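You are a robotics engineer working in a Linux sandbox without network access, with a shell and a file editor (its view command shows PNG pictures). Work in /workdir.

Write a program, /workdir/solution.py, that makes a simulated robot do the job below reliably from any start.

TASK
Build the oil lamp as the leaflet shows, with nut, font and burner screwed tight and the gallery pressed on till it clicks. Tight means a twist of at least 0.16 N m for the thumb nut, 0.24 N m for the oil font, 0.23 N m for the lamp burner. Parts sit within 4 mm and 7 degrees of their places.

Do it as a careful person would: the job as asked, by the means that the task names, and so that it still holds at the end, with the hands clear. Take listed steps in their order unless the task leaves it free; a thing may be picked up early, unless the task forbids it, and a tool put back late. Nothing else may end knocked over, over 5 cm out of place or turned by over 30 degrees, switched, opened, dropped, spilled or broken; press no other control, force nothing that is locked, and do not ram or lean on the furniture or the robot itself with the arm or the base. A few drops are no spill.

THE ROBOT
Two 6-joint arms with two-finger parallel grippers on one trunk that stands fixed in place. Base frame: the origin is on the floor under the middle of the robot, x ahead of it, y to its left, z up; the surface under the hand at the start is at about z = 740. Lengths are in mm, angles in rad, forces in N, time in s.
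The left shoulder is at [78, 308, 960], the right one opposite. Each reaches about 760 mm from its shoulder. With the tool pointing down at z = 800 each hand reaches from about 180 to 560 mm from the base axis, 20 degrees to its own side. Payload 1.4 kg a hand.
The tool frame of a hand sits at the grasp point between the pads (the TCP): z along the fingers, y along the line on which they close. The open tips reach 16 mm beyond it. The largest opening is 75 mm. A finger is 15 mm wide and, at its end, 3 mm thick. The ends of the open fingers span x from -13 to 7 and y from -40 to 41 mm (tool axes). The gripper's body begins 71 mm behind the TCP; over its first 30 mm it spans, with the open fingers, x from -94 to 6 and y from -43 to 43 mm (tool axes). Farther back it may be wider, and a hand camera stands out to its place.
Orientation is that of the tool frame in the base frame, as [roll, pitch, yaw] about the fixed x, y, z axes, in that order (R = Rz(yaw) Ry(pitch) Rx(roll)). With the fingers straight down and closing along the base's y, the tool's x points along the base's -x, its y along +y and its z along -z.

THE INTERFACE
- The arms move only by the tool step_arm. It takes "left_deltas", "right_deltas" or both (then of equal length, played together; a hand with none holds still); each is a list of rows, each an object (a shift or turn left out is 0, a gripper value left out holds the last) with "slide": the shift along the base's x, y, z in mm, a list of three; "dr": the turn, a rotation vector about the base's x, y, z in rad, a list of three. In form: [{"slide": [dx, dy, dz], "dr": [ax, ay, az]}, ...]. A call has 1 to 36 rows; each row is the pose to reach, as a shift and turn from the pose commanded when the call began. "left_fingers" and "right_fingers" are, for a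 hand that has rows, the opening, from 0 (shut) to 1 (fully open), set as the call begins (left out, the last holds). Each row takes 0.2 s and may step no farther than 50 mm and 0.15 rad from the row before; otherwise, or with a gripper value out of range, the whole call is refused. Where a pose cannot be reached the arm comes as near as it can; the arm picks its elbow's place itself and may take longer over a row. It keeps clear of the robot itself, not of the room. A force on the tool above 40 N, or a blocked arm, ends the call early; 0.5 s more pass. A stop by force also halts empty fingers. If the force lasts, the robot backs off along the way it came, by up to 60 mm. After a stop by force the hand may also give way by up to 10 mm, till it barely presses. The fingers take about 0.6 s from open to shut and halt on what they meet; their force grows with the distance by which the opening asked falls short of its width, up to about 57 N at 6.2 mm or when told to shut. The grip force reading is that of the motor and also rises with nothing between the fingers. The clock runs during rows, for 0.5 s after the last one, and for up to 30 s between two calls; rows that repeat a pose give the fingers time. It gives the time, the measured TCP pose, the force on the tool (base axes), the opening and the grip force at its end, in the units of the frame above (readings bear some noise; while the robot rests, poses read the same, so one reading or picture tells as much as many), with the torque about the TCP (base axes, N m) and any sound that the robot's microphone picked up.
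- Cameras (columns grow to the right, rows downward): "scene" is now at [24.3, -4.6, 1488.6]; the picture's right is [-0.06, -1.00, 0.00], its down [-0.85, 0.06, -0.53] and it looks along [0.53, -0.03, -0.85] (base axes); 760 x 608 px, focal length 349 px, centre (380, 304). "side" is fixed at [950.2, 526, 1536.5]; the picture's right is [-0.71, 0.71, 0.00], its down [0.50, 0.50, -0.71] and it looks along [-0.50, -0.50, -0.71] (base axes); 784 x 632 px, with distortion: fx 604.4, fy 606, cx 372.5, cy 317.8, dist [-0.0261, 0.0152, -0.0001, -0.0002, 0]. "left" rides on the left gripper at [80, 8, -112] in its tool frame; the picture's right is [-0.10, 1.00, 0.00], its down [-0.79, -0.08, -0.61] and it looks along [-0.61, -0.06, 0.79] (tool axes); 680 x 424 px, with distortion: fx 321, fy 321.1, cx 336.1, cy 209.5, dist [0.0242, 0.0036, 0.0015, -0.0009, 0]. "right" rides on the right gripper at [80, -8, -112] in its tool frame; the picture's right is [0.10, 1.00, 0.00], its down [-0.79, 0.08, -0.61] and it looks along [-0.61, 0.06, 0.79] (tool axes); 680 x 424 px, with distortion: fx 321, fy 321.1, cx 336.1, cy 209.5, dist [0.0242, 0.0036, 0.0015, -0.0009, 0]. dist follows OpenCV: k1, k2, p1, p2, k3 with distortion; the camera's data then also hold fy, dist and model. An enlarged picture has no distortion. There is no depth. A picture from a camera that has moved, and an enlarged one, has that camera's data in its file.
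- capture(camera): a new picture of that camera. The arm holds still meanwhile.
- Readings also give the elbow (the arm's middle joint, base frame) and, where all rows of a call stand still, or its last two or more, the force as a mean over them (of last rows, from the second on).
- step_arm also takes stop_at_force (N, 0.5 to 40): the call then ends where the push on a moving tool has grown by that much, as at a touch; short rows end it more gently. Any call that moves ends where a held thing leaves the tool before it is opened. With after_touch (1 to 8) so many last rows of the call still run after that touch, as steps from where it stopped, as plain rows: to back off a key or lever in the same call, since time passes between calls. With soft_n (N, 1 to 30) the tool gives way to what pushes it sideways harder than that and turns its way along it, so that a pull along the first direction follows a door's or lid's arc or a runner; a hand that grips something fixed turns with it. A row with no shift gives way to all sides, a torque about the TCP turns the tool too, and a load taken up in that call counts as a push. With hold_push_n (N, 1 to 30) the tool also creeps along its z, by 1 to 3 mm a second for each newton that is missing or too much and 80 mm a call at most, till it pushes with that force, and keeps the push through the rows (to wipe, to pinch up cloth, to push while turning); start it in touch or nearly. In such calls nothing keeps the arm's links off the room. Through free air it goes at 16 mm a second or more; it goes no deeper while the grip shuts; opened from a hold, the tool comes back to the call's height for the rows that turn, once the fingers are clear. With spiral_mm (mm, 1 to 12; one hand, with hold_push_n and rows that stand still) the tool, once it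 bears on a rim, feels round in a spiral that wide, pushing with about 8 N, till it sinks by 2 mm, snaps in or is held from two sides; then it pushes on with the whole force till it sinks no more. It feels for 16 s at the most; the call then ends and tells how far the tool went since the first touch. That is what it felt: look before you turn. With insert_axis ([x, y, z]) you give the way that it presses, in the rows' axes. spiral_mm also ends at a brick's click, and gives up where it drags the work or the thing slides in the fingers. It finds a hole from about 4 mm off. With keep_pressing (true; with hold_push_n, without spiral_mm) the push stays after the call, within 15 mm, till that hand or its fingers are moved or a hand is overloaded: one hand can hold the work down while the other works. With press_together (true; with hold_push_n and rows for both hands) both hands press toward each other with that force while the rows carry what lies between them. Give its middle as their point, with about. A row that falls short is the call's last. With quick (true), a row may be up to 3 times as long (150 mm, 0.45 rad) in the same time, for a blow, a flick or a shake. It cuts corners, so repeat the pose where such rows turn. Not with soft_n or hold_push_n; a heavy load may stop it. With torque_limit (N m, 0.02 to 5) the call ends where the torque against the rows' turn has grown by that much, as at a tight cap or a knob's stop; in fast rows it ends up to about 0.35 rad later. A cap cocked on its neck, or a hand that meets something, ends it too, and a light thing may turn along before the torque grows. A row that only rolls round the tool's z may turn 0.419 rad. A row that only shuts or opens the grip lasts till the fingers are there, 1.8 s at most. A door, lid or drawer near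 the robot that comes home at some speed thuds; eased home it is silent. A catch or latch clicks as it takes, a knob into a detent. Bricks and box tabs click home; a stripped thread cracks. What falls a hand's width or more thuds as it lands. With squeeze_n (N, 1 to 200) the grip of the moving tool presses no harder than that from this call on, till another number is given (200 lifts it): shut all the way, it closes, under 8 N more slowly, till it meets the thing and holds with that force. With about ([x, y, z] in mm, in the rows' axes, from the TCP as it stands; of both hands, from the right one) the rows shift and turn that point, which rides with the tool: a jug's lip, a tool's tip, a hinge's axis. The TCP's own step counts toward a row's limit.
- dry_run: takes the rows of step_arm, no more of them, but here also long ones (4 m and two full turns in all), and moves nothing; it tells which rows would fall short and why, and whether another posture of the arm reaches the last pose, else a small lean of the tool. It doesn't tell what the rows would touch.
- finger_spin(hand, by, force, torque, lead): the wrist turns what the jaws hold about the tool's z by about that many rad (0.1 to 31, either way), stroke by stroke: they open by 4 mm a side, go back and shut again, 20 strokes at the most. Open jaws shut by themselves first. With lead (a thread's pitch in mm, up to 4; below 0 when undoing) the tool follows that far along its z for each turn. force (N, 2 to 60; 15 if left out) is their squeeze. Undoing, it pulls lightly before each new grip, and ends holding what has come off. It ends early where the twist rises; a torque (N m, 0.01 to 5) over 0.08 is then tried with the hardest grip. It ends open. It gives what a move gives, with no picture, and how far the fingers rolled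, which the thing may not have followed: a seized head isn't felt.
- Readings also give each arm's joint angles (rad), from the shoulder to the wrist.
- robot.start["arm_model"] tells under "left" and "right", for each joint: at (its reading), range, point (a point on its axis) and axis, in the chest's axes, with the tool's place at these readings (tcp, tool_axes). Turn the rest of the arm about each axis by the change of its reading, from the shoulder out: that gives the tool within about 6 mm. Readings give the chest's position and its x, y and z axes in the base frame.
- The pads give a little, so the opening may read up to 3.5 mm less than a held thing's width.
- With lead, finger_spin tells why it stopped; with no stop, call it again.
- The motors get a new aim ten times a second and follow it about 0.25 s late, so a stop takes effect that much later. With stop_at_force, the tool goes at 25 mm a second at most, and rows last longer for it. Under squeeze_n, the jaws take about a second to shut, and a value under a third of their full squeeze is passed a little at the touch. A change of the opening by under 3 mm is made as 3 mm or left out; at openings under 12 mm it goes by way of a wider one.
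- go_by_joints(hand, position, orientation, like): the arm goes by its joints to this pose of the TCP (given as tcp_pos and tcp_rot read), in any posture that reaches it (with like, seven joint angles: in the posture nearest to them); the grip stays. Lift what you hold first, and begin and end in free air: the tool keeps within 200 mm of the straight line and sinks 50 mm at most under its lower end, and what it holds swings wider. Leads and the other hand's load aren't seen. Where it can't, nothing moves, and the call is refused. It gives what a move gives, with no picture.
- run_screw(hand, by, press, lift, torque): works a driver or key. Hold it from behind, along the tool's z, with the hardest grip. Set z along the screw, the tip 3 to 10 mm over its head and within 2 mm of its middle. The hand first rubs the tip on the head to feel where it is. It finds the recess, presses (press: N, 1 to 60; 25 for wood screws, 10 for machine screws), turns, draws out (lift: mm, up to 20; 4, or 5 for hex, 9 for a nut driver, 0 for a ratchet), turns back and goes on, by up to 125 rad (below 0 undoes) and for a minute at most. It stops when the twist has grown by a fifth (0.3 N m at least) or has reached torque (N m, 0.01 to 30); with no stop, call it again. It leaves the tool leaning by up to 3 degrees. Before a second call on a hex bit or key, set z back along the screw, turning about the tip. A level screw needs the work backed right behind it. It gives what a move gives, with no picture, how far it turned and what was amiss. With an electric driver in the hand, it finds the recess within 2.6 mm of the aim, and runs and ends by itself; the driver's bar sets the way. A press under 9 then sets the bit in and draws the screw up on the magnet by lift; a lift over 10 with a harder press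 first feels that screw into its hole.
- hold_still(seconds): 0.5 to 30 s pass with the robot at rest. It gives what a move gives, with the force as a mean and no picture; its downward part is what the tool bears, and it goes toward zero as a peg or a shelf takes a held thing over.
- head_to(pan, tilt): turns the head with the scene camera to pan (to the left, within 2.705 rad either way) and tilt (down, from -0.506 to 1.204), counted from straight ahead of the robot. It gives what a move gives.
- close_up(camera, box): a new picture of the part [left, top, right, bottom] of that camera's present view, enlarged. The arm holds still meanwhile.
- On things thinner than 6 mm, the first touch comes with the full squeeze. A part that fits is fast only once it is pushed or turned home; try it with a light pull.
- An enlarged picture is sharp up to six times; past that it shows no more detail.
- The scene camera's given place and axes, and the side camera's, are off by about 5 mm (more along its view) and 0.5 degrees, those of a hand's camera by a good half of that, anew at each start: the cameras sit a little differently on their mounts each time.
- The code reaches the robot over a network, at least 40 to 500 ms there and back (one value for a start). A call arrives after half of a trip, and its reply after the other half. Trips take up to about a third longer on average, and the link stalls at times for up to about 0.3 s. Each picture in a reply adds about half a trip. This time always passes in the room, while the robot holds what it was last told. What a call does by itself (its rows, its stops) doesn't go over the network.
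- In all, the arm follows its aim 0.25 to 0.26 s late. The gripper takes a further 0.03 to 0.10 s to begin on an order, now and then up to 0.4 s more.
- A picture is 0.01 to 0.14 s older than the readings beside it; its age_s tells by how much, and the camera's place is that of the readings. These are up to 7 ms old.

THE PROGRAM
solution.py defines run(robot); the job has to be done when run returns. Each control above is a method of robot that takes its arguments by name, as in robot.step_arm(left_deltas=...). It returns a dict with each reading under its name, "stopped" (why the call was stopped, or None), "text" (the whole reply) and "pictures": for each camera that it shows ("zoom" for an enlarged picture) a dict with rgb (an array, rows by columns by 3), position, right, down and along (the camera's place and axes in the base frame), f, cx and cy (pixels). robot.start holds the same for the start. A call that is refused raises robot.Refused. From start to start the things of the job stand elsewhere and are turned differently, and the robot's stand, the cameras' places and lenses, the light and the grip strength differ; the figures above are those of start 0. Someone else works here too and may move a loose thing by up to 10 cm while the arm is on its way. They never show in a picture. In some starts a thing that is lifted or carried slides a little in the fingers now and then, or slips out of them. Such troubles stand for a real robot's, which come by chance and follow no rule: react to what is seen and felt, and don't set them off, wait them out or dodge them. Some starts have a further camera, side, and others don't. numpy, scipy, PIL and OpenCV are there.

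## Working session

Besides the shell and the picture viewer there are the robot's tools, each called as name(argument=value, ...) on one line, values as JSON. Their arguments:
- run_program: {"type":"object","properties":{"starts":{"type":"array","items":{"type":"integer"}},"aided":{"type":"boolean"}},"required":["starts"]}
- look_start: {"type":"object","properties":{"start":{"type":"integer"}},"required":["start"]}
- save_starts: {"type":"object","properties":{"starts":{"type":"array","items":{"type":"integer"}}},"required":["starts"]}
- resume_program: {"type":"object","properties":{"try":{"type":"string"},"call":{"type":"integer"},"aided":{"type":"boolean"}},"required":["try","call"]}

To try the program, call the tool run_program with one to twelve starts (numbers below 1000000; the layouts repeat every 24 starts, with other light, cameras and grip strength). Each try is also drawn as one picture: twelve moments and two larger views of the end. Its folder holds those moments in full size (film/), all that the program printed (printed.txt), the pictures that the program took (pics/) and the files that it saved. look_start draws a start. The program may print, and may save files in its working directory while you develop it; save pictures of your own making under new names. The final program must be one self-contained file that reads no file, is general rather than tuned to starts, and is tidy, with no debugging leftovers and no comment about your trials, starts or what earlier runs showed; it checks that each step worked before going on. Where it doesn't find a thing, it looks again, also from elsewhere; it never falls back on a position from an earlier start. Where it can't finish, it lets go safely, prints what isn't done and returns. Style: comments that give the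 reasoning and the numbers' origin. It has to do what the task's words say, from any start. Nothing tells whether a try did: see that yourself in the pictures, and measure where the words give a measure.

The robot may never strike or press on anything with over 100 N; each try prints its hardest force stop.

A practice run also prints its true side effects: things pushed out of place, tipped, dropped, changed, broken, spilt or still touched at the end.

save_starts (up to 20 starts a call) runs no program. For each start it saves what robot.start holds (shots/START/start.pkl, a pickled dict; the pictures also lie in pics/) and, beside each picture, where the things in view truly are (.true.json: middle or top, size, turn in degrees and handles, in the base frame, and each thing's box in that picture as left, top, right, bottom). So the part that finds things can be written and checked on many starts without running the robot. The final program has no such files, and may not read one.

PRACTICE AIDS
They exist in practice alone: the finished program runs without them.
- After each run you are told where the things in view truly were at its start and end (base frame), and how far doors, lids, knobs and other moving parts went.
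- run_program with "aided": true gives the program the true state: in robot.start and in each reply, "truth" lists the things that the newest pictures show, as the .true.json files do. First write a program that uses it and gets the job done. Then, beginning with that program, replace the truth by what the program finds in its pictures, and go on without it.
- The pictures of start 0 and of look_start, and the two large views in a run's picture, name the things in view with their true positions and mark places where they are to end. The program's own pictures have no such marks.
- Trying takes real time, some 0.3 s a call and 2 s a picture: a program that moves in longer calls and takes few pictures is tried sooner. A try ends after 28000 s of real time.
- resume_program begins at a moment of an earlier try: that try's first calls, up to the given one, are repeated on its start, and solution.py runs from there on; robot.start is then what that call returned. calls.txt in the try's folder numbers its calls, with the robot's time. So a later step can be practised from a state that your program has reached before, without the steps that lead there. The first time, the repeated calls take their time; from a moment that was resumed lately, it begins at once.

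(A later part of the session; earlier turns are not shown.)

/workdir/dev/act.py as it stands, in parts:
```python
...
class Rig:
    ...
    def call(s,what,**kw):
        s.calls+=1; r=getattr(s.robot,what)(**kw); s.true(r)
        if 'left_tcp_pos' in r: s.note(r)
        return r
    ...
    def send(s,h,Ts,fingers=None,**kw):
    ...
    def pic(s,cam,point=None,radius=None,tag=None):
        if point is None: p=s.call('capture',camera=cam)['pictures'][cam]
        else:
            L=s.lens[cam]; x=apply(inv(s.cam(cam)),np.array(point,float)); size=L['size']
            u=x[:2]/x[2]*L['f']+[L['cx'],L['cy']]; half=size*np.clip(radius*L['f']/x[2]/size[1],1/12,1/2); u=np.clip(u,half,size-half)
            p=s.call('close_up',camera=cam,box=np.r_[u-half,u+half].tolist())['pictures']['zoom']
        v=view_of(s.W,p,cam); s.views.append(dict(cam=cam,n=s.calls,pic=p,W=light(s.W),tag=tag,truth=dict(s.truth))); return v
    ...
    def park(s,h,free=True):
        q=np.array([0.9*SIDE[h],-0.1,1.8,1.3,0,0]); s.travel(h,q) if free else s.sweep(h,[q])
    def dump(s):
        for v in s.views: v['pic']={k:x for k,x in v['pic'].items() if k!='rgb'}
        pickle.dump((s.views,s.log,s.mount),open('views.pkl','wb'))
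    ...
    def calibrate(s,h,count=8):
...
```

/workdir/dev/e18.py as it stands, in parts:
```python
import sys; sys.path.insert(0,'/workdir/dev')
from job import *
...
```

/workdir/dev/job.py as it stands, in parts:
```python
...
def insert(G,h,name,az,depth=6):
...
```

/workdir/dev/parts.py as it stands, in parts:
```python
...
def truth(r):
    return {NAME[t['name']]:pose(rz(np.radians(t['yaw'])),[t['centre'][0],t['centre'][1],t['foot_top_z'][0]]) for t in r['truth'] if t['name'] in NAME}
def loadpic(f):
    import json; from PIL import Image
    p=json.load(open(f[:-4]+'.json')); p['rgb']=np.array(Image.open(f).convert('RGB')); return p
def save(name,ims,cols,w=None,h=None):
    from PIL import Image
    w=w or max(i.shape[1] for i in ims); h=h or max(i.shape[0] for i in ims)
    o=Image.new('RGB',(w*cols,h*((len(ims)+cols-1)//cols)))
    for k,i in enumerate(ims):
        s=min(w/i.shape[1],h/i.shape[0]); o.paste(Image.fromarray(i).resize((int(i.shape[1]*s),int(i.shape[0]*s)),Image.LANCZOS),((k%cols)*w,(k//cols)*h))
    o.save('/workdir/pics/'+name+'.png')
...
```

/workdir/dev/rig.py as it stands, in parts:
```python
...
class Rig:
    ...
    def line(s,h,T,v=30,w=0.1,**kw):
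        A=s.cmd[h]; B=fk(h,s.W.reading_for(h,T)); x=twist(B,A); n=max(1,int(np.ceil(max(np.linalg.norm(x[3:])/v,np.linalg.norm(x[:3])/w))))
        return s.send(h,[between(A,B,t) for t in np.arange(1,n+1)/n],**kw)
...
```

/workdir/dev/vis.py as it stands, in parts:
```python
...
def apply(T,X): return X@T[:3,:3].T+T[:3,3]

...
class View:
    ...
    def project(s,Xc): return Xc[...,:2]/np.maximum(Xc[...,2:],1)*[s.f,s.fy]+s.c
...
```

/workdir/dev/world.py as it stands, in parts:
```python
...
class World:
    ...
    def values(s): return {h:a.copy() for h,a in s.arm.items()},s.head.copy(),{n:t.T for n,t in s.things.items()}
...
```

View /workdir/pics/a.png

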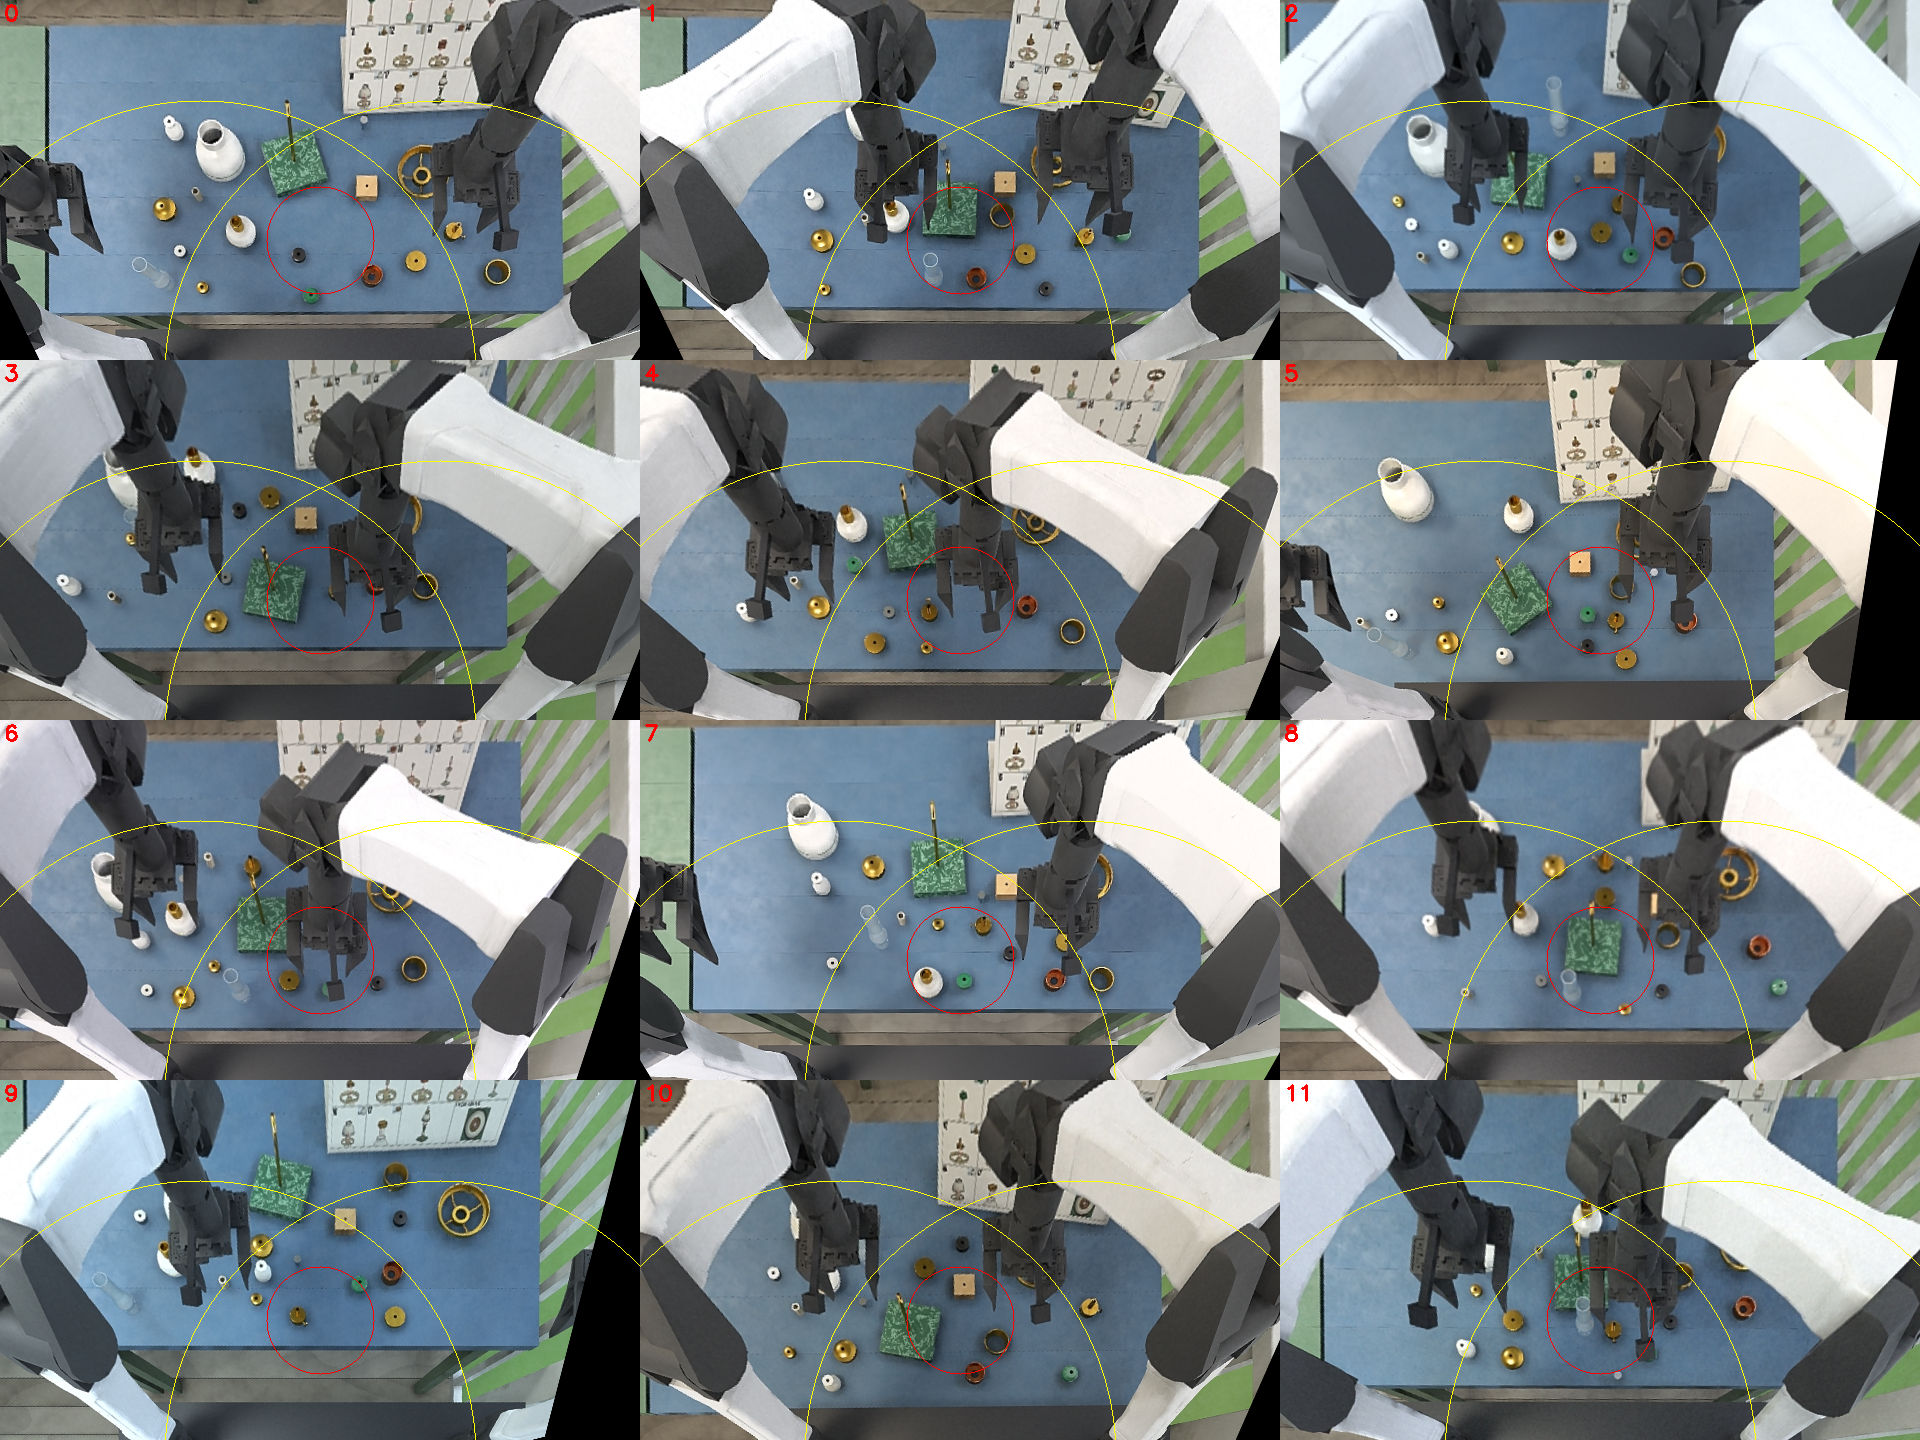

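```bash
cd /workdir; cat > solution.py <<'E'
import os; os.environ['OPENBLAS_NUM_THREADS']='1'
import sys; sys.path.insert(0,'/workdir/dev')
from job import *
def run(robot):
    G=Rig(robot); W=G.W
    try:
        for h in SIDE: G.park(h,False)
        G.call('head_to',pan=0.,tilt=1.0)
        G.pic('scene',tag='whole'); p=G.views[-1]['pic']; G.lens['scene'].update({k:v for k,v in p.items() if k!='rgb'})
        for x in (330,640):
            for y in (-450,-150,150,450): G.pic('scene',[x,y,750],210,tag='tile')
        for n,T in truth({'truth':G.truth.values()}).items(): W.put(n,T,[0,0,0.01*(n=='base'),.3,.3,0])
        for h in SIDE: G.calibrate(h,4); G.park(h,False)
        G.send('left',[G.cmd['left']]*5,fingers=0); print(G.r['left_grasp_force'],G.r['left_grip_width'])
    finally: G.dump()
E
```

```text
(no output)
```

run_program(starts=[24,25,26,27,28,29,30,31,32,33,34,35], aided=true)

```text
start 24: the program ran to its end; ended at 53 s after 31 calls; force stops 0; side effects: none; picture: runs/024_start24/film.png
truly, at the start (base frame, mm): lamp base middle [593.0, 67.0, 824.0], turned -72.0 degrees; foot dome middle [484.0, 388.0, 750.0], turned -5.0 degrees; black ring middle [368.0, 57.0, 747.0], turned 159.0 degrees; lamp stem middle [673.0, 360.0, 759.0], turned -79.0 degrees; brass ring middle [289.0, 294.0, 746.0], turned 173.0 degrees; glass bead middle [266.0, 27.0, 752.0], turned 69.0 degrees; brass cup middle [349.0, -230.0, 747.0], turned -121.0 degrees; shade holder middle [561.0, -246.0, 753.0], turned 46.0 degrees; round wick middle [516.0, 305.0, 752.0], turned -45.0 degrees; flame spreader middle [684.0, -103.0, 754.0], turned 172.0 degrees; glass chimney middle [302.0, 386.0, 796.0], turned -102.0 degrees; lamp shade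 middle [613.0, 248.0, 778.0], turned 103.0 degrees; shade crown middle [320.0, -426.0, 749.0], turned 124.0 degrees; thumb nut middle [378.0, 348.0, 746.0], turned 137.0 degrees; oil font middle [415.0, 194.0, 776.0], turned -20.0 degrees; lamp burner middle [420.0, -327.0, 760.0], turned -121.0 degrees
truly, at the end (base frame, mm): lamp base middle [593.0, 67.0, 824.0], turned -72.0 degrees; foot dome middle [484.0, 388.0, 750.0], turned -5.0 degrees; black ring middle [368.0, 57.0, 747.0], turned 159.0 degrees; lamp stem middle [673.0, 360.0, 759.0], turned -79.0 degrees; brass ring middle [289.0, 294.0, 746.0], turned 173.0 degrees; glass bead middle [266.0, 27.0, 752.0], turned 69.0 degrees; brass cup middle [349.0, -230.0, 747.0], turned -121.0 degrees; shade holder middle [561.0, -246.0, 753.0], turned 46.0 degrees; round wick middle [516.0, 305.0, 752.0], turned -45.0 degrees; flame spreader middle [684.0, -103.0, 754.0], turned 172.0 degrees; glass chimney middle [302.0, 386.0, 796.0], turned -102.0 degrees; lamp shade middle [613.0, 248.0, 778.0], turned 103.0 degrees; shade crown middle [320.0, -426.0, 749.0], turned 124.0 degrees; thumb nut middle [378.0, 348.0, 746.0], turned 137.0 degrees; oil font middle [415.0, 194.0, 776.0], turned -20.0 degrees; lamp burner middle [420.0, -327.0, 760.0], turned -121.0 degrees
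40.8 0.0

start 25: the program ran to its end; ended at 50 s after 31 calls; force stops 0; side effects: none; picture: runs/024_start25/film.png
truly, at the start (base frame, mm): lamp base middle [466.0, 24.0, 824.0], turned -92.0 degrees; foot dome middle [392.0, 341.0, 750.0], turned 164.0 degrees; black ring middle [274.0, -213.0, 747.0], turned 14.0 degrees; lamp stem middle [487.0, 357.0, 759.0], turned -67.0 degrees; brass ring middle [270.0, 334.0, 746.0], turned 10.0 degrees; glass bead middle [410.0, -399.0, 752.0], turned -46.0 degrees; brass cup middle [358.0, -161.0, 747.0], turned -140.0 degrees; shade holder middle [579.0, -234.0, 753.0], turned -86.0 degrees; round wick middle [440.0, 231.0, 752.0], turned -9.0 degrees; flame spreader middle [610.0, 42.0, 754.0], turned -176.0 degrees; glass chimney middle [299.0, 63.0, 796.0], turned -67.0 degrees; lamp shade middle [694.0, 222.0, 778.0], turned 77.0 degrees; shade crown middle [451.0, -103.0, 749.0], turned -128.0 degrees; thumb nut middle [671.0, 398.0, 746.0], turned 7.0 degrees; oil font middle [440.0, 158.0, 776.0], turned 14.0 degrees; lamp burner middle [397.0, -304.0, 760.0], turned 132.0 degrees
truly, at the end (base frame, mm): lamp base middle [466.0, 24.0, 824.0], turned -92.0 degrees; foot dome middle [392.0, 341.0, 750.0], turned 164.0 degrees; black ring middle [274.0, -213.0, 747.0], turned 14.0 degrees; lamp stem middle [487.0, 357.0, 759.0], turned -67.0 degrees; brass ring middle [270.0, 334.0, 746.0], turned 10.0 degrees; glass bead middle [410.0, -399.0, 752.0], turned -46.0 degrees; brass cup middle [358.0, -161.0, 747.0], turned -140.0 degrees; shade holder middle [579.0, -234.0, 753.0], turned -86.0 degrees; round wick middle [440.0, 231.0, 752.0], turned -9.0 degrees; flame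 spreader middle [610.0, 42.0, 754.0], turned -176.0 degrees; glass chimney middle [299.0, 63.0, 796.0], turned -67.0 degrees; lamp shade middle [694.0, 222.0, 778.0], turned 77.0 degrees; shade crown middle [451.0, -103.0, 749.0], turned -128.0 degrees; thumb nut middle [671.0, 398.0, 746.0], turned 7.0 degrees; oil font middle [440.0, 158.0, 776.0], turned 14.0 degrees; lamp burner middle [397.0, -304.0, 760.0], turned 132.0 degrees
32.4 0.0

start 26: the program ran to its end; ended at 51 s after 31 calls; force stops 0; side effects: none; picture: runs/024_start26/film.png
truly, at the start (base frame, mm): lamp base middle [545.0, 199.0, 824.0], turned 173.0 degrees; foot dome middle [391.0, 219.0, 750.0], turned -89.0 degrees; black ring middle [603.0, -79.0, 747.0], turned -171.0 degrees; lamp stem middle [372.0, 373.0, 759.0], turned 97.0 degrees; brass ring middle [495.0, 502.0, 746.0], turned -54.0 degrees; glass bead middle [355.0, -74.0, 752.0], turned 172.0 degrees; brass cup middle [414.0, -2.0, 747.0], turned -96.0 degrees; shade holder middle [621.0, -240.0, 753.0], turned 95.0 degrees; round wick middle [352.0, 438.0, 752.0], turned -118.0 degrees; flame spreader middle [535.0, 56.0, 754.0], turned -48.0 degrees; glass chimney middle [678.0, 100.0, 796.0], turned 108.0 degrees; lamp shade middle [617.0, 408.0, 778.0], turned 18.0 degrees; shade crown middle [306.0, -226.0, 749.0], turned -66.0 degrees; thumb nut middle [436.0, 467.0, 746.0], turned 0.0 degrees; oil font middle [376.0, 94.0, 776.0], turned 124.0 degrees; lamp burner middle [484.0, -53.0, 760.0], turned -86.0 degrees
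truly, at the end (base frame, mm): lamp base middle [545.0, 199.0, 824.0], turned 173.0 degrees; foot dome middle [391.0, 219.0, 750.0], turned -89.0 degrees; black ring middle [603.0, -79.0, 747.0], turned -171.0 degrees; lamp stem middle [372.0, 373.0, 759.0], turned 97.0 degrees; brass ring middle [495.0, 502.0, 746.0], turned -54.0 degrees; glass bead middle [355.0, -74.0, 752.0], turned 172.0 degrees; brass cup middle [414.0, -2.0, 747.0], turned -96.0 degrees; shade holder middle [621.0, -240.0, 753.0], turned 95.0 degrees; round wick middle [352.0, 438.0, 752.0], turned -118.0 degrees; flame spreader middle [535.0, 56.0, 754.0], turned -48.0 degrees; glass chimney middle [678.0, 100.0, 796.0], turned 108.0 degrees; lamp shade middle [617.0, 408.0, 778.0], turned 18.0 degrees; shade crown middle [306.0, -226.0, 749.0], turned -66.0 degrees; thumb nut middle [436.0, 467.0, 746.0], turned 0.0 degrees; oil font middle [376.0, 94.0, 776.0], turned 124.0 degrees; lamp burner middle [484.0, -53.0, 760.0], turned -86.0 degrees
41.0 0.0

start 27: the program ran to its end; ended at 53 s after 31 calls; force stops 1, the hardest at 40 N; side effects: none; picture: runs/024_start27/film.png
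truly, at the start (base frame, mm): lamp base middle [411.0, 117.0, 824.0], turned 169.0 degrees; foot dome middle [341.0, 260.0, 750.0], turned -63.0 degrees; black ring middle [608.0, 201.0, 747.0], turned 127.0 degrees; lamp stem middle [423.0, 603.0, 759.0], turned -115.0 degrees; brass ring middle [540.0, 461.0, 746.0], turned -4.0 degrees; glass bead middle [551.0, 312.0, 752.0], turned 67.0 degrees; brass cup middle [636.0, 126.0, 747.0], turned -166.0 degrees; shade holder middle [583.0, -171.0, 753.0], turned 9.0 degrees; round wick middle [395.0, 500.0, 752.0], turned 124.0 degrees; flame spreader middle [538.0, -20.0, 754.0], turned -175.0 degrees; glass chimney middle [515.0, 399.0, 796.0], turned -82.0 degrees; lamp shade middle [673.0, 452.0, 778.0], turned 25.0 degrees; shade crown middle [418.0, -243.0, 749.0], turned 105.0 degrees; thumb nut middle [444.0, 234.0, 746.0], turned 95.0 degrees; oil font middle [685.0, 289.0, 776.0], turned -148.0 degrees; lamp burner middle [415.0, -39.0, 760.0], turned -50.0 degrees
truly, at the end (base frame, mm): lamp base middle [411.0, 117.0, 824.0], turned 169.0 degrees; foot dome middle [341.0, 260.0, 750.0], turned -63.0 degrees; black ring middle [608.0, 201.0, 747.0], turned 127.0 degrees; lamp stem middle [423.0, 603.0, 759.0], turned -115.0 degrees; brass ring middle [540.0, 461.0, 746.0], turned -4.0 degrees; glass bead middle [551.0, 312.0, 752.0], turned 67.0 degrees; brass cup middle [636.0, 126.0, 747.0], turned -166.0 degrees; shade holder middle [583.0, -171.0, 753.0], turned 9.0 degrees; round wick middle [395.0, 500.0, 752.0], turned 124.0 degrees; flame spreader middle [538.0, -20.0, 754.0], turned -175.0 degrees; glass chimney middle [515.0, 399.0, 796.0], turned -82.0 degrees; lamp shade middle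 [673.0, 452.0, 778.0], turned 25.0 degrees; shade crown middle [418.0, -243.0, 749.0], turned 105.0 degrees; thumb nut middle [444.0, 234.0, 746.0], turned 95.0 degrees; oil font middle [685.0, 289.0, 776.0], turned -148.0 degrees; lamp burner middle [415.0, -39.0, 760.0], turned -50.0 degrees
STOP 2 stopped in row 16 (right hand): the arm was blocked (forearm on something outside); the commanded pose is now the measured one
STOP 30 stopped in row 19 (right hand): the force on the tool passed its limit at 40 N (the readings are from after the stop); the commanded pose is now the measured one
46.2 0.0

start 28: the program ran to its end; ended at 58 s after 31 calls; force stops 0; side effects: none; picture: runs/024_start28/film.png
truly, at the start (base frame, mm): lamp base middle [541.0, 111.0, 824.0], turned -172.0 degrees; foot dome middle [381.0, 343.0, 750.0], turned -178.0 degrees; black ring middle [614.0, -63.0, 747.0], turned 58.0 degrees; lamp stem middle [362.0, 509.0, 759.0], turned -30.0 degrees; brass ring middle [280.0, 77.0, 746.0], turned 40.0 degrees; glass bead middle [480.0, 252.0, 752.0], turned -21.0 degrees; brass cup middle [290.0, 203.0, 747.0], turned 29.0 degrees; shade holder middle [589.0, -193.0, 753.0], turned -83.0 degrees; round wick middle [437.0, 395.0, 752.0], turned 3.0 degrees; flame spreader middle [693.0, 116.0, 754.0], turned 129.0 degrees; glass chimney middle [521.0, 379.0, 796.0], turned -131.0 degrees; lamp shade middle [670.0, 494.0, 778.0], turned 92.0 degrees; shade crown middle [317.0, -280.0, 749.0], turned 56.0 degrees; thumb nut middle [367.0, 169.0, 746.0], turned 55.0 degrees; oil font middle [568.0, 254.0, 776.0], turned 106.0 degrees; lamp burner middle [372.0, 70.0, 760.0], turned 6.0 degrees
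truly, at the end (base frame, mm): lamp base middle [541.0, 111.0, 824.0], turned -172.0 degrees; foot dome middle [381.0, 343.0, 750.0], turned -178.0 degrees; black ring middle [614.0, -63.0, 747.0], turned 58.0 degrees; lamp stem middle [362.0, 509.0, 759.0], turned -30.0 degrees; brass ring middle [280.0, 77.0, 746.0], turned 40.0 degrees; glass bead middle [480.0, 252.0, 752.0], turned -21.0 degrees; brass cup middle [290.0, 203.0, 747.0], turned 29.0 degrees; shade holder middle [589.0, -193.0, 753.0], turned -83.0 degrees; round wick middle [437.0, 395.0, 752.0], turned 3.0 degrees; flame spreader middle [693.0, 116.0, 754.0], turned 129.0 degrees; glass chimney middle [521.0, 379.0, 796.0], turned -131.0 degrees; lamp shade middle [670.0, 494.0, 778.0], turned 92.0 degrees; shade crown middle [317.0, -280.0, 749.0], turned 56.0 degrees; thumb nut middle [367.0, 169.0, 746.0], turned 55.0 degrees; oil font middle [568.0, 254.0, 776.0], turned 106.0 degrees; lamp burner middle [372.0, 70.0, 760.0], turned 6.0 degrees
40.4 0.0

start 29: the program ran to its end; ended at 67 s after 32 calls; force stops 0; side effects: none; picture: runs/024_start29/film.png
truly, at the start (base frame, mm): lamp base middle [394.0, 198.0, 824.0], turned 125.0 degrees; foot dome middle [289.0, 373.0, 750.0], turned -148.0 degrees; black ring middle [277.0, 23.0, 747.0], turned -145.0 degrees; lamp stem middle [251.0, 228.0, 759.0], turned -100.0 degrees; brass ring middle [388.0, 394.0, 746.0], turned 110.0 degrees; glass bead middle [353.0, 22.0, 752.0], turned -118.0 degrees; brass cup middle [243.0, -72.0, 747.0], turned -126.0 degrees; shade holder middle [547.0, -111.0, 753.0], turned 175.0 degrees; round wick middle [336.0, 577.0, 752.0], turned 78.0 degrees; flame spreader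 middle [449.0, -140.0, 754.0], turned -104.0 degrees; glass chimney middle [267.0, 479.0, 796.0], turned 179.0 degrees; lamp shade middle [652.0, 465.0, 778.0], turned -114.0 degrees; shade crown middle [421.0, -62.0, 749.0], turned -96.0 degrees; thumb nut middle [356.0, 508.0, 746.0], turned -43.0 degrees; oil font middle [587.0, 188.0, 776.0], turned -54.0 degrees; lamp burner middle [334.0, -48.0, 760.0], turned -179.0 degrees
truly, at the end (base frame, mm): lamp base middle [394.0, 198.0, 824.0], turned 125.0 degrees; foot dome middle [289.0, 373.0, 750.0], turned -148.0 degrees; black ring middle [277.0, 23.0, 747.0], turned -145.0 degrees; lamp stem middle [251.0, 228.0, 759.0], turned -100.0 degrees; brass ring middle [388.0, 394.0, 746.0], turned 110.0 degrees; glass bead middle [353.0, 22.0, 752.0], turned -118.0 degrees; brass cup middle [243.0, -72.0, 747.0], turned -126.0 degrees; shade holder middle [547.0, -111.0, 753.0], turned 175.0 degrees; round wick middle [336.0, 577.0, 752.0], turned 78.0 degrees; flame spreader middle [449.0, -140.0, 754.0], turned -104.0 degrees; glass chimney middle [267.0, 479.0, 796.0], turned 179.0 degrees; lamp shade middle [652.0, 465.0, 778.0], turned -114.0 degrees; shade crown middle [421.0, -62.0, 749.0], turned -96.0 degrees; thumb nut middle [356.0, 508.0, 746.0], turned -43.0 degrees; oil font middle [587.0, 188.0, 776.0], turned -54.0 degrees; lamp burner middle [334.0, -48.0, 760.0], turned -179.0 degrees
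36.9 0.0

start 30: the program ran to its end; ended at 63 s after 31 calls; force stops 0; side effects: none; picture: runs/024_start30/film.png
truly, at the start (base frame, mm): lamp base middle [480.0, 140.0, 824.0], turned -90.0 degrees; foot dome middle [304.0, 341.0, 750.0], turned 59.0 degrees; black ring middle [339.0, -140.0, 747.0], turned 19.0 degrees; lamp stem middle [443.0, 444.0, 759.0], turned -33.0 degrees; brass ring middle [380.0, 265.0, 746.0], turned 159.0 degrees; glass bead middle [320.0, -22.0, 752.0], turned 5.0 degrees; brass cup middle [344.0, 78.0, 747.0], turned -165.0 degrees; shade holder middle [567.0, -172.0, 753.0], turned 147.0 degrees; round wick middle [640.0, 275.0, 752.0], turned -177.0 degrees; flame spreader middle [583.0, 335.0, 754.0], turned 75.0 degrees; glass chimney middle [309.0, 194.0, 796.0], turned 85.0 degrees; lamp shade middle [575.0, 491.0, 778.0], turned -128.0 degrees; shade crown middle [370.0, -227.0, 749.0], turned -3.0 degrees; thumb nut middle [320.0, 430.0, 746.0], turned -133.0 degrees; oil font middle [483.0, 338.0, 776.0], turned -84.0 degrees; lamp burner middle [619.0, 170.0, 760.0], turned 174.0 degrees
truly, at the end (base frame, mm): lamp base middle [480.0, 140.0, 824.0], turned -90.0 degrees; foot dome middle [304.0, 341.0, 750.0], turned 59.0 degrees; black ring middle [339.0, -140.0, 747.0], turned 19.0 degrees; lamp stem middle [443.0, 444.0, 759.0], turned -33.0 degrees; brass ring middle [380.0, 265.0, 746.0], turned 159.0 degrees; glass bead middle [320.0, -22.0, 752.0], turned 5.0 degrees; brass cup middle [344.0, 78.0, 747.0], turned -165.0 degrees; shade holder middle [567.0, -172.0, 753.0], turned 147.0 degrees; round wick middle [640.0, 275.0, 752.0], turned -177.0 degrees; flame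 spreader middle [583.0, 335.0, 754.0], turned 75.0 degrees; glass chimney middle [309.0, 194.0, 796.0], turned 85.0 degrees; lamp shade middle [575.0, 491.0, 778.0], turned -128.0 degrees; shade crown middle [370.0, -227.0, 749.0], turned -3.0 degrees; thumb nut middle [320.0, 430.0, 746.0], turned -133.0 degrees; oil font middle [483.0, 338.0, 776.0], turned -84.0 degrees; lamp burner middle [619.0, 170.0, 760.0], turned 174.0 degrees
39.8 0.0

start 31: the program ran to its end; ended at 55 s after 31 calls; force stops 0; side effects: none; picture: runs/024_start31/film.png
truly, at the start (base frame, mm): lamp base middle [628.0, 58.0, 824.0], turned -86.0 degrees; foot dome middle [635.0, 221.0, 750.0], turned 174.0 degrees; black ring middle [416.0, -121.0, 747.0], turned -45.0 degrees; lamp stem middle [584.0, 348.0, 759.0], turned 24.0 degrees; brass ring middle [490.0, 59.0, 746.0], turned -69.0 degrees; glass bead middle [345.0, -6.0, 752.0], turned 110.0 degrees; brass cup middle [444.0, -257.0, 747.0], turned 71.0 degrees; shade holder middle [596.0, -303.0, 753.0], turned 107.0 degrees; round wick middle [501.0, 149.0, 752.0], turned 10.0 degrees; flame spreader middle [548.0, -48.0, 754.0], turned -74.0 degrees; glass chimney middle [450.0, 202.0, 796.0], turned -89.0 degrees; lamp shade middle [716.0, 370.0, 778.0], turned -4.0 degrees; shade crown middle [347.0, -342.0, 749.0], turned 1.0 degrees; thumb nut middle [391.0, 321.0, 746.0], turned 153.0 degrees; oil font middle [335.0, 82.0, 776.0], turned 92.0 degrees; lamp burner middle [484.0, -48.0, 760.0], turned 87.0 degrees
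truly, at the end (base frame, mm): lamp base middle [628.0, 58.0, 824.0], turned -86.0 degrees; foot dome middle [635.0, 221.0, 750.0], turned 174.0 degrees; black ring middle [416.0, -121.0, 747.0], turned -45.0 degrees; lamp stem middle [584.0, 348.0, 759.0], turned 24.0 degrees; brass ring middle [490.0, 59.0, 746.0], turned -69.0 degrees; glass bead middle [345.0, -6.0, 752.0], turned 110.0 degrees; brass cup middle [444.0, -257.0, 747.0], turned 71.0 degrees; shade holder middle [596.0, -303.0, 753.0], turned 107.0 degrees; round wick middle [501.0, 149.0, 752.0], turned 10.0 degrees; flame spreader middle [548.0, -48.0, 754.0], turned -74.0 degrees; glass chimney middle [450.0, 202.0, 796.0], turned -89.0 degrees; lamp shade middle [716.0, 370.0, 778.0], turned -4.0 degrees; shade crown middle [347.0, -342.0, 749.0], turned 1.0 degrees; thumb nut middle [391.0, 321.0, 746.0], turned 153.0 degrees; oil font middle [335.0, 82.0, 776.0], turned 92.0 degrees; lamp burner middle [484.0, -48.0, 760.0], turned 87.0 degrees
43.8 0.0

start 32: the program ran to its end; ended at 65 s after 31 calls; force stops 0; side effects: none; picture: runs/024_start32/film.png
truly, at the start (base frame, mm): lamp base middle [426.0, 9.0, 824.0], turned -6.0 degrees; foot dome middle [630.0, 107.0, 750.0], turned 84.0 degrees; black ring middle [319.0, -160.0, 747.0], turned -172.0 degrees; lamp stem middle [475.0, 401.0, 759.0], turned 83.0 degrees; brass ring middle [274.0, -69.0, 746.0], turned -176.0 degrees; glass bead middle [326.0, -446.0, 752.0], turned -32.0 degrees; brass cup middle [549.0, -20.0, 747.0], turned 180.0 degrees; shade holder middle [598.0, -326.0, 753.0], turned -139.0 degrees; round wick middle [310.0, 319.0, 752.0], turned 125.0 degrees; flame spreader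 middle [627.0, -77.0, 754.0], turned 47.0 degrees; glass chimney middle [308.0, 59.0, 796.0], turned -40.0 degrees; lamp shade middle [691.0, 288.0, 778.0], turned 44.0 degrees; shade crown middle [453.0, -174.0, 749.0], turned -166.0 degrees; thumb nut middle [344.0, 138.0, 746.0], turned -148.0 degrees; oil font middle [484.0, 177.0, 776.0], turned -52.0 degrees; lamp burner middle [638.0, -15.0, 760.0], turned 70.0 degrees
truly, at the end (base frame, mm): lamp base middle [426.0, 9.0, 824.0], turned -6.0 degrees; foot dome middle [630.0, 107.0, 750.0], turned 84.0 degrees; black ring middle [319.0, -160.0, 747.0], turned -172.0 degrees; lamp stem middle [475.0, 401.0, 759.0], turned 83.0 degrees; brass ring middle [274.0, -69.0, 746.0], turned -176.0 degrees; glass bead middle [326.0, -446.0, 752.0], turned -32.0 degrees; brass cup middle [549.0, -20.0, 747.0], turned 180.0 degrees; shade holder middle [598.0, -326.0, 753.0], turned -139.0 degrees; round wick middle [310.0, 319.0, 752.0], turned 125.0 degrees; flame spreader middle [627.0, -77.0, 754.0], turned 47.0 degrees; glass chimney middle [308.0, 59.0, 796.0], turned -40.0 degrees; lamp shade middle [691.0, 288.0, 778.0], turned 44.0 degrees; shade crown middle [453.0, -174.0, 749.0], turned -166.0 degrees; thumb nut middle [344.0, 138.0, 746.0], turned -148.0 degrees; oil font middle [484.0, 177.0, 776.0], turned -52.0 degrees; lamp burner middle [638.0, -15.0, 760.0], turned 70.0 degrees
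40.6 0.0

start 33: the program ran to its end; ended at 56 s after 31 calls; force stops 0; side effects: none; picture: runs/024_start33/film.png
truly, at the start (base frame, mm): lamp base middle [710.0, 98.0, 824.0], turned -104.0 degrees; foot dome middle [574.0, 147.0, 750.0], turned 167.0 degrees; black ring middle [641.0, -197.0, 747.0], turned 46.0 degrees; lamp stem middle [504.0, 143.0, 759.0], turned 83.0 degrees; brass ring middle [442.0, 160.0, 746.0], turned -77.0 degrees; glass bead middle [475.0, -94.0, 752.0], turned 150.0 degrees; brass cup middle [396.0, -183.0, 747.0], turned 82.0 degrees; shade holder middle [648.0, -346.0, 753.0], turned -109.0 degrees; round wick middle [480.0, 239.0, 752.0], turned 63.0 degrees; flame spreader middle [527.0, 57.0, 754.0], turned -63.0 degrees; glass chimney middle [425.0, 474.0, 796.0], turned 111.0 degrees; lamp shade middle [659.0, 324.0, 778.0], turned 4.0 degrees; shade crown middle [738.0, -183.0, 749.0], turned 42.0 degrees; thumb nut middle [644.0, 445.0, 746.0], turned -172.0 degrees; oil font middle [524.0, 357.0, 776.0], turned 57.0 degrees; lamp burner middle [396.0, 53.0, 760.0], turned -141.0 degrees
truly, at the end (base frame, mm): lamp base middle [710.0, 98.0, 824.0], turned -104.0 degrees; foot dome middle [574.0, 147.0, 750.0], turned 167.0 degrees; black ring middle [641.0, -197.0, 747.0], turned 46.0 degrees; lamp stem middle [504.0, 143.0, 759.0], turned 83.0 degrees; brass ring middle [442.0, 160.0, 746.0], turned -77.0 degrees; glass bead middle [475.0, -94.0, 752.0], turned 150.0 degrees; brass cup middle [396.0, -183.0, 747.0], turned 82.0 degrees; shade holder middle [648.0, -346.0, 753.0], turned -109.0 degrees; round wick middle [480.0, 239.0, 752.0], turned 63.0 degrees; flame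 spreader middle [527.0, 57.0, 754.0], turned -63.0 degrees; glass chimney middle [425.0, 474.0, 796.0], turned 111.0 degrees; lamp shade middle [659.0, 324.0, 778.0], turned 4.0 degrees; shade crown middle [738.0, -183.0, 749.0], turned 42.0 degrees; thumb nut middle [644.0, 445.0, 746.0], turned -172.0 degrees; oil font middle [524.0, 357.0, 776.0], turned 57.0 degrees; lamp burner middle [396.0, 53.0, 760.0], turned -141.0 degrees
41.8 0.0

start 34: the program ran to its end; ended at 67 s after 31 calls; force stops 0; side effects: none; picture: runs/024_start34/film.png
truly, at the start (base frame, mm): lamp base middle [372.0, 123.0, 824.0], turned 169.0 degrees; foot dome middle [327.0, 287.0, 750.0], turned 42.0 degrees; black ring middle [587.0, -6.0, 747.0], turned -71.0 degrees; lamp stem middle [245.0, 316.0, 759.0], turned 120.0 degrees; brass ring middle [325.0, 423.0, 746.0], turned -174.0 degrees; glass bead middle [263.0, -265.0, 752.0], turned -112.0 degrees; brass cup middle [526.0, 86.0, 747.0], turned -123.0 degrees; shade holder middle [530.0, -188.0, 753.0], turned -31.0 degrees; round wick middle [428.0, 399.0, 752.0], turned 57.0 degrees; flame spreader middle [437.0, 235.0, 754.0], turned -13.0 degrees; glass chimney middle [557.0, 228.0, 796.0], turned 73.0 degrees; lamp shade middle [621.0, 353.0, 778.0], turned -89.0 degrees; shade crown middle [342.0, -88.0, 749.0], turned 89.0 degrees; thumb nut middle [520.0, 459.0, 746.0], turned -53.0 degrees; oil font middle [495.0, 326.0, 776.0], turned -175.0 degrees; lamp burner middle [422.0, -320.0, 760.0], turned -105.0 degrees
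truly, at the end (base frame, mm): lamp base middle [372.0, 123.0, 824.0], turned 169.0 degrees; foot dome middle [327.0, 287.0, 750.0], turned 42.0 degrees; black ring middle [587.0, -6.0, 747.0], turned -71.0 degrees; lamp stem middle [245.0, 316.0, 759.0], turned 120.0 degrees; brass ring middle [325.0, 423.0, 746.0], turned -174.0 degrees; glass bead middle [263.0, -265.0, 752.0], turned -112.0 degrees; brass cup middle [526.0, 86.0, 747.0], turned -123.0 degrees; shade holder middle [530.0, -188.0, 753.0], turned -31.0 degrees; round wick middle [428.0, 399.0, 752.0], turned 57.0 degrees; flame spreader middle [437.0, 235.0, 754.0], turned -13.0 degrees; glass chimney middle [557.0, 228.0, 796.0], turned 73.0 degrees; lamp shade middle [621.0, 353.0, 778.0], turned -89.0 degrees; shade crown middle [342.0, -88.0, 749.0], turned 89.0 degrees; thumb nut middle [520.0, 459.0, 746.0], turned -53.0 degrees; oil font middle [495.0, 326.0, 776.0], turned -175.0 degrees; lamp burner middle [422.0, -320.0, 760.0], turned -105.0 degrees
45.9 0.0

start 35: the program ran to its end; ended at 53 s after 31 calls; force stops 0; side effects: none; picture: runs/024_start35/film.png
truly, at the start (base frame, mm): lamp base middle [478.0, 40.0, 824.0], turned -90.0 degrees; foot dome middle [297.0, 212.0, 750.0], turned 155.0 degrees; black ring middle [385.0, -180.0, 747.0], turned 107.0 degrees; lamp stem middle [314.0, 322.0, 759.0], turned -78.0 degrees; brass ring middle [461.0, 300.0, 746.0], turned -129.0 degrees; glass bead middle [305.0, -126.0, 752.0], turned 94.0 degrees; brass cup middle [386.0, 208.0, 747.0], turned 22.0 degrees; shade holder middle [567.0, -358.0, 753.0], turned 130.0 degrees; round wick middle [551.0, 144.0, 752.0], turned 168.0 degrees;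 flame spreader middle [247.0, -48.0, 754.0], turned -145.0 degrees; glass chimney middle [372.0, 31.0, 796.0], turned -3.0 degrees; lamp shade middle [569.0, 281.0, 778.0], turned 13.0 degrees; shade crown middle [494.0, -204.0, 749.0], turned -110.0 degrees; thumb nut middle [506.0, 416.0, 746.0], turned 119.0 degrees; oil font middle [617.0, 26.0, 776.0], turned -49.0 degrees; lamp burner middle [358.0, -38.0, 760.0], turned -175.0 degrees
truly, at the end (base frame, mm): lamp base middle [478.0, 40.0, 824.0], turned -90.0 degrees; foot dome middle [297.0, 212.0, 750.0], turned 155.0 degrees; black ring middle [385.0, -180.0, 747.0], turned 107.0 degrees; lamp stem middle [314.0, 322.0, 759.0], turned -78.0 degrees; brass ring middle [461.0, 300.0, 746.0], turned -129.0 degrees; glass bead middle [305.0, -126.0, 752.0], turned 94.0 degrees; brass cup middle [386.0, 208.0, 747.0], turned 22.0 degrees; shade holder middle [567.0, -358.0, 753.0], turned 130.0 degrees; round wick middle [551.0, 144.0, 752.0], turned 168.0 degrees; flame spreader middle [247.0, -48.0, 754.0], turned -145.0 degrees; glass chimney middle [372.0, 31.0, 796.0], turned -3.0 degrees; lamp shade middle [569.0, 281.0, 778.0], turned 13.0 degrees; shade crown middle [494.0, -204.0, 749.0], turned -110.0 degrees; thumb nut middle [506.0, 416.0, 746.0], turned 119.0 degrees; oil font middle [617.0, 26.0, 776.0], turned -49.0 degrees; lamp burner middle [358.0, -38.0, 760.0], turned -175.0 degrees
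41.3 0.0
```

```bash
cd /workdir; export OPENBLAS_NUM_THREADS=1; ls runs/024_start27 runs/024_start27/pics runs/024_start27/film; python - <<'E'
import sys; sys.path.insert(0,'dev')
from parts import *
import glob
ims=[loadpic(sorted(glob.glob(f'runs/024_start{s}/pics/*scene.png'))[-1])['rgb'] for s in (27,29,33)]
from PIL import Image
ims.append(np.array(Image.open(sorted(glob.glob('runs/024_start27/film/*'))[-1]).convert('RGB')))
save('a',ims,2,760,608)
E
```

```text
runs/024_start27:
calls.txt
film
film.png
pics
printed.txt
solution.py
views.pkl

runs/024_start27/film:
00_0s.png
01_7s.png
02_8s.png
03_13s.png
04_20s.png
05_25s.png
06_25s.png
07_33s.png
08_39s.png
09_45s.png
10_51s.png
11_53s.png

runs/024_start27/pics:
000_left.json
000_left.png
000_right.json
000_right.png
000_scene.json
000_scene.png
000_side.json
000_side.png
005_scene.json
005_scene.png
006_zoom.json
006_zoom.png
007_zoom.json
007_zoom.png
008_zoom.json
008_zoom.png
009_zoom.json
009_zoom.png
010_zoom.json
010_zoom.png
011_zoom.json
011_zoom.png
012_zoom.json
012_zoom.png
013_zoom.json
013_zoom.png
016_left.json
016_left.png
018_left.json
018_left.png
021_left.json
021_left.png
024_left.json
024_left.png
028_right.json
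028_right.png
031_right.json
031_right.png
033_right.json
033_right.png
036_right.json
036_right.png
```

View /workdir/pics/a.png

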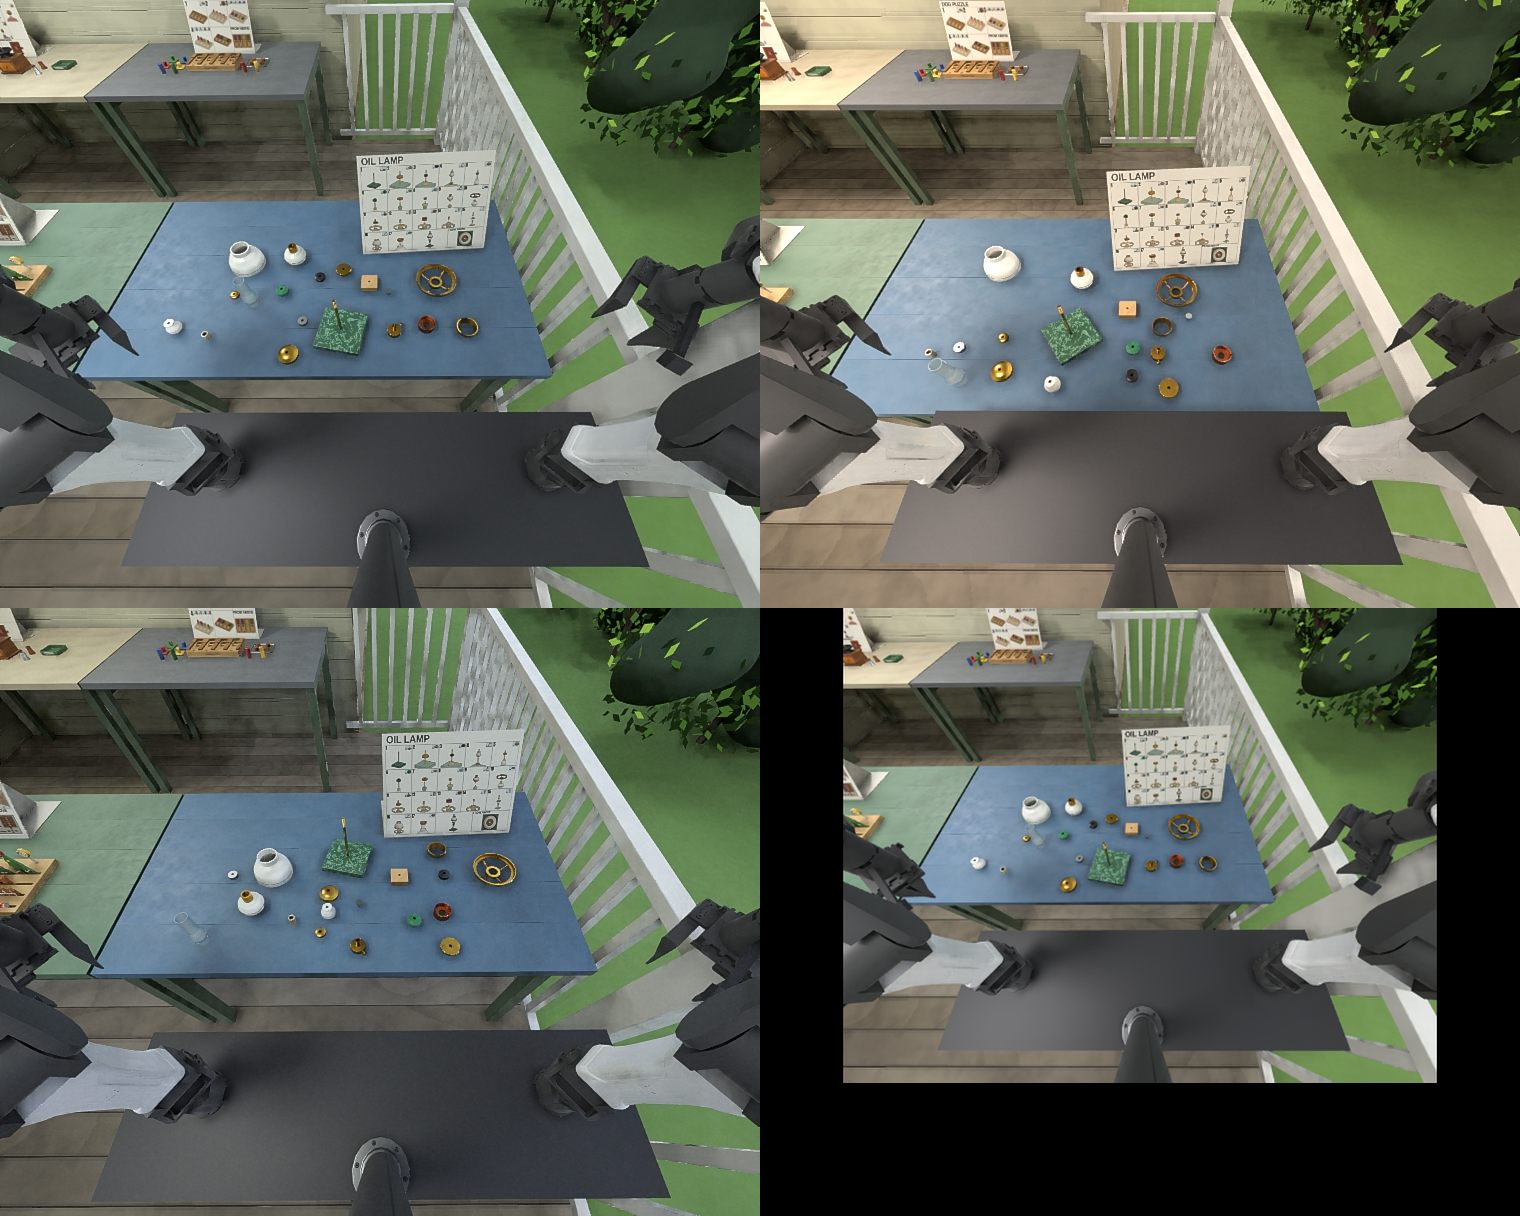

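```bash
cd /workdir; export OPENBLAS_NUM_THREADS=1; python - <<'E'
import sys; sys.path.insert(0,'dev')
from parts import *
import glob
ims=[loadpic(f'runs/024_start27/pics/000_side.png')['rgb'],loadpic(f'runs/024_start27/pics/000_right.png')['rgb']]
# railing seen as a wall: resample scene picture on planes
p=loadpic(sorted(glob.glob(f'runs/024_start27/pics/*scene.png'))[-1]); v=View(p)
for z in (740,0):
    X,Y=np.meshgrid(np.arange(1200,-300,-2.5),np.arange(900,-1000,-2.5),indexing='ij')
    uv=v.project(apply(inv(v.T),np.stack([X,Y,0*X+z],-1))).astype(np.float32)
    im=cv2.remap(v.rgb,uv[...,0],uv[...,1],cv2.INTER_LINEAR)
    for y in range(-900,-300,100): cv2.line(im,(int((900-y)/2.5),0),(int((900-y)/2.5),600),(255,0,0),1); cv2.putText(im,str(y),(int((900-y)/2.5)-15,12),0,0.35,(255,255,0),1)
    for x in range(0,1100,100): cv2.line(im,(450,int((1200-x)/2.5)),(760,int((1200-x)/2.5)),(255,0,0),1); cv2.putText(im,str(x),(420,int((1200-x)/2.5)),0,0.35,(255,255,0),1)
    ims.append(im)
save('a',ims,2,780,620)
E
```

```text
(no output)
```

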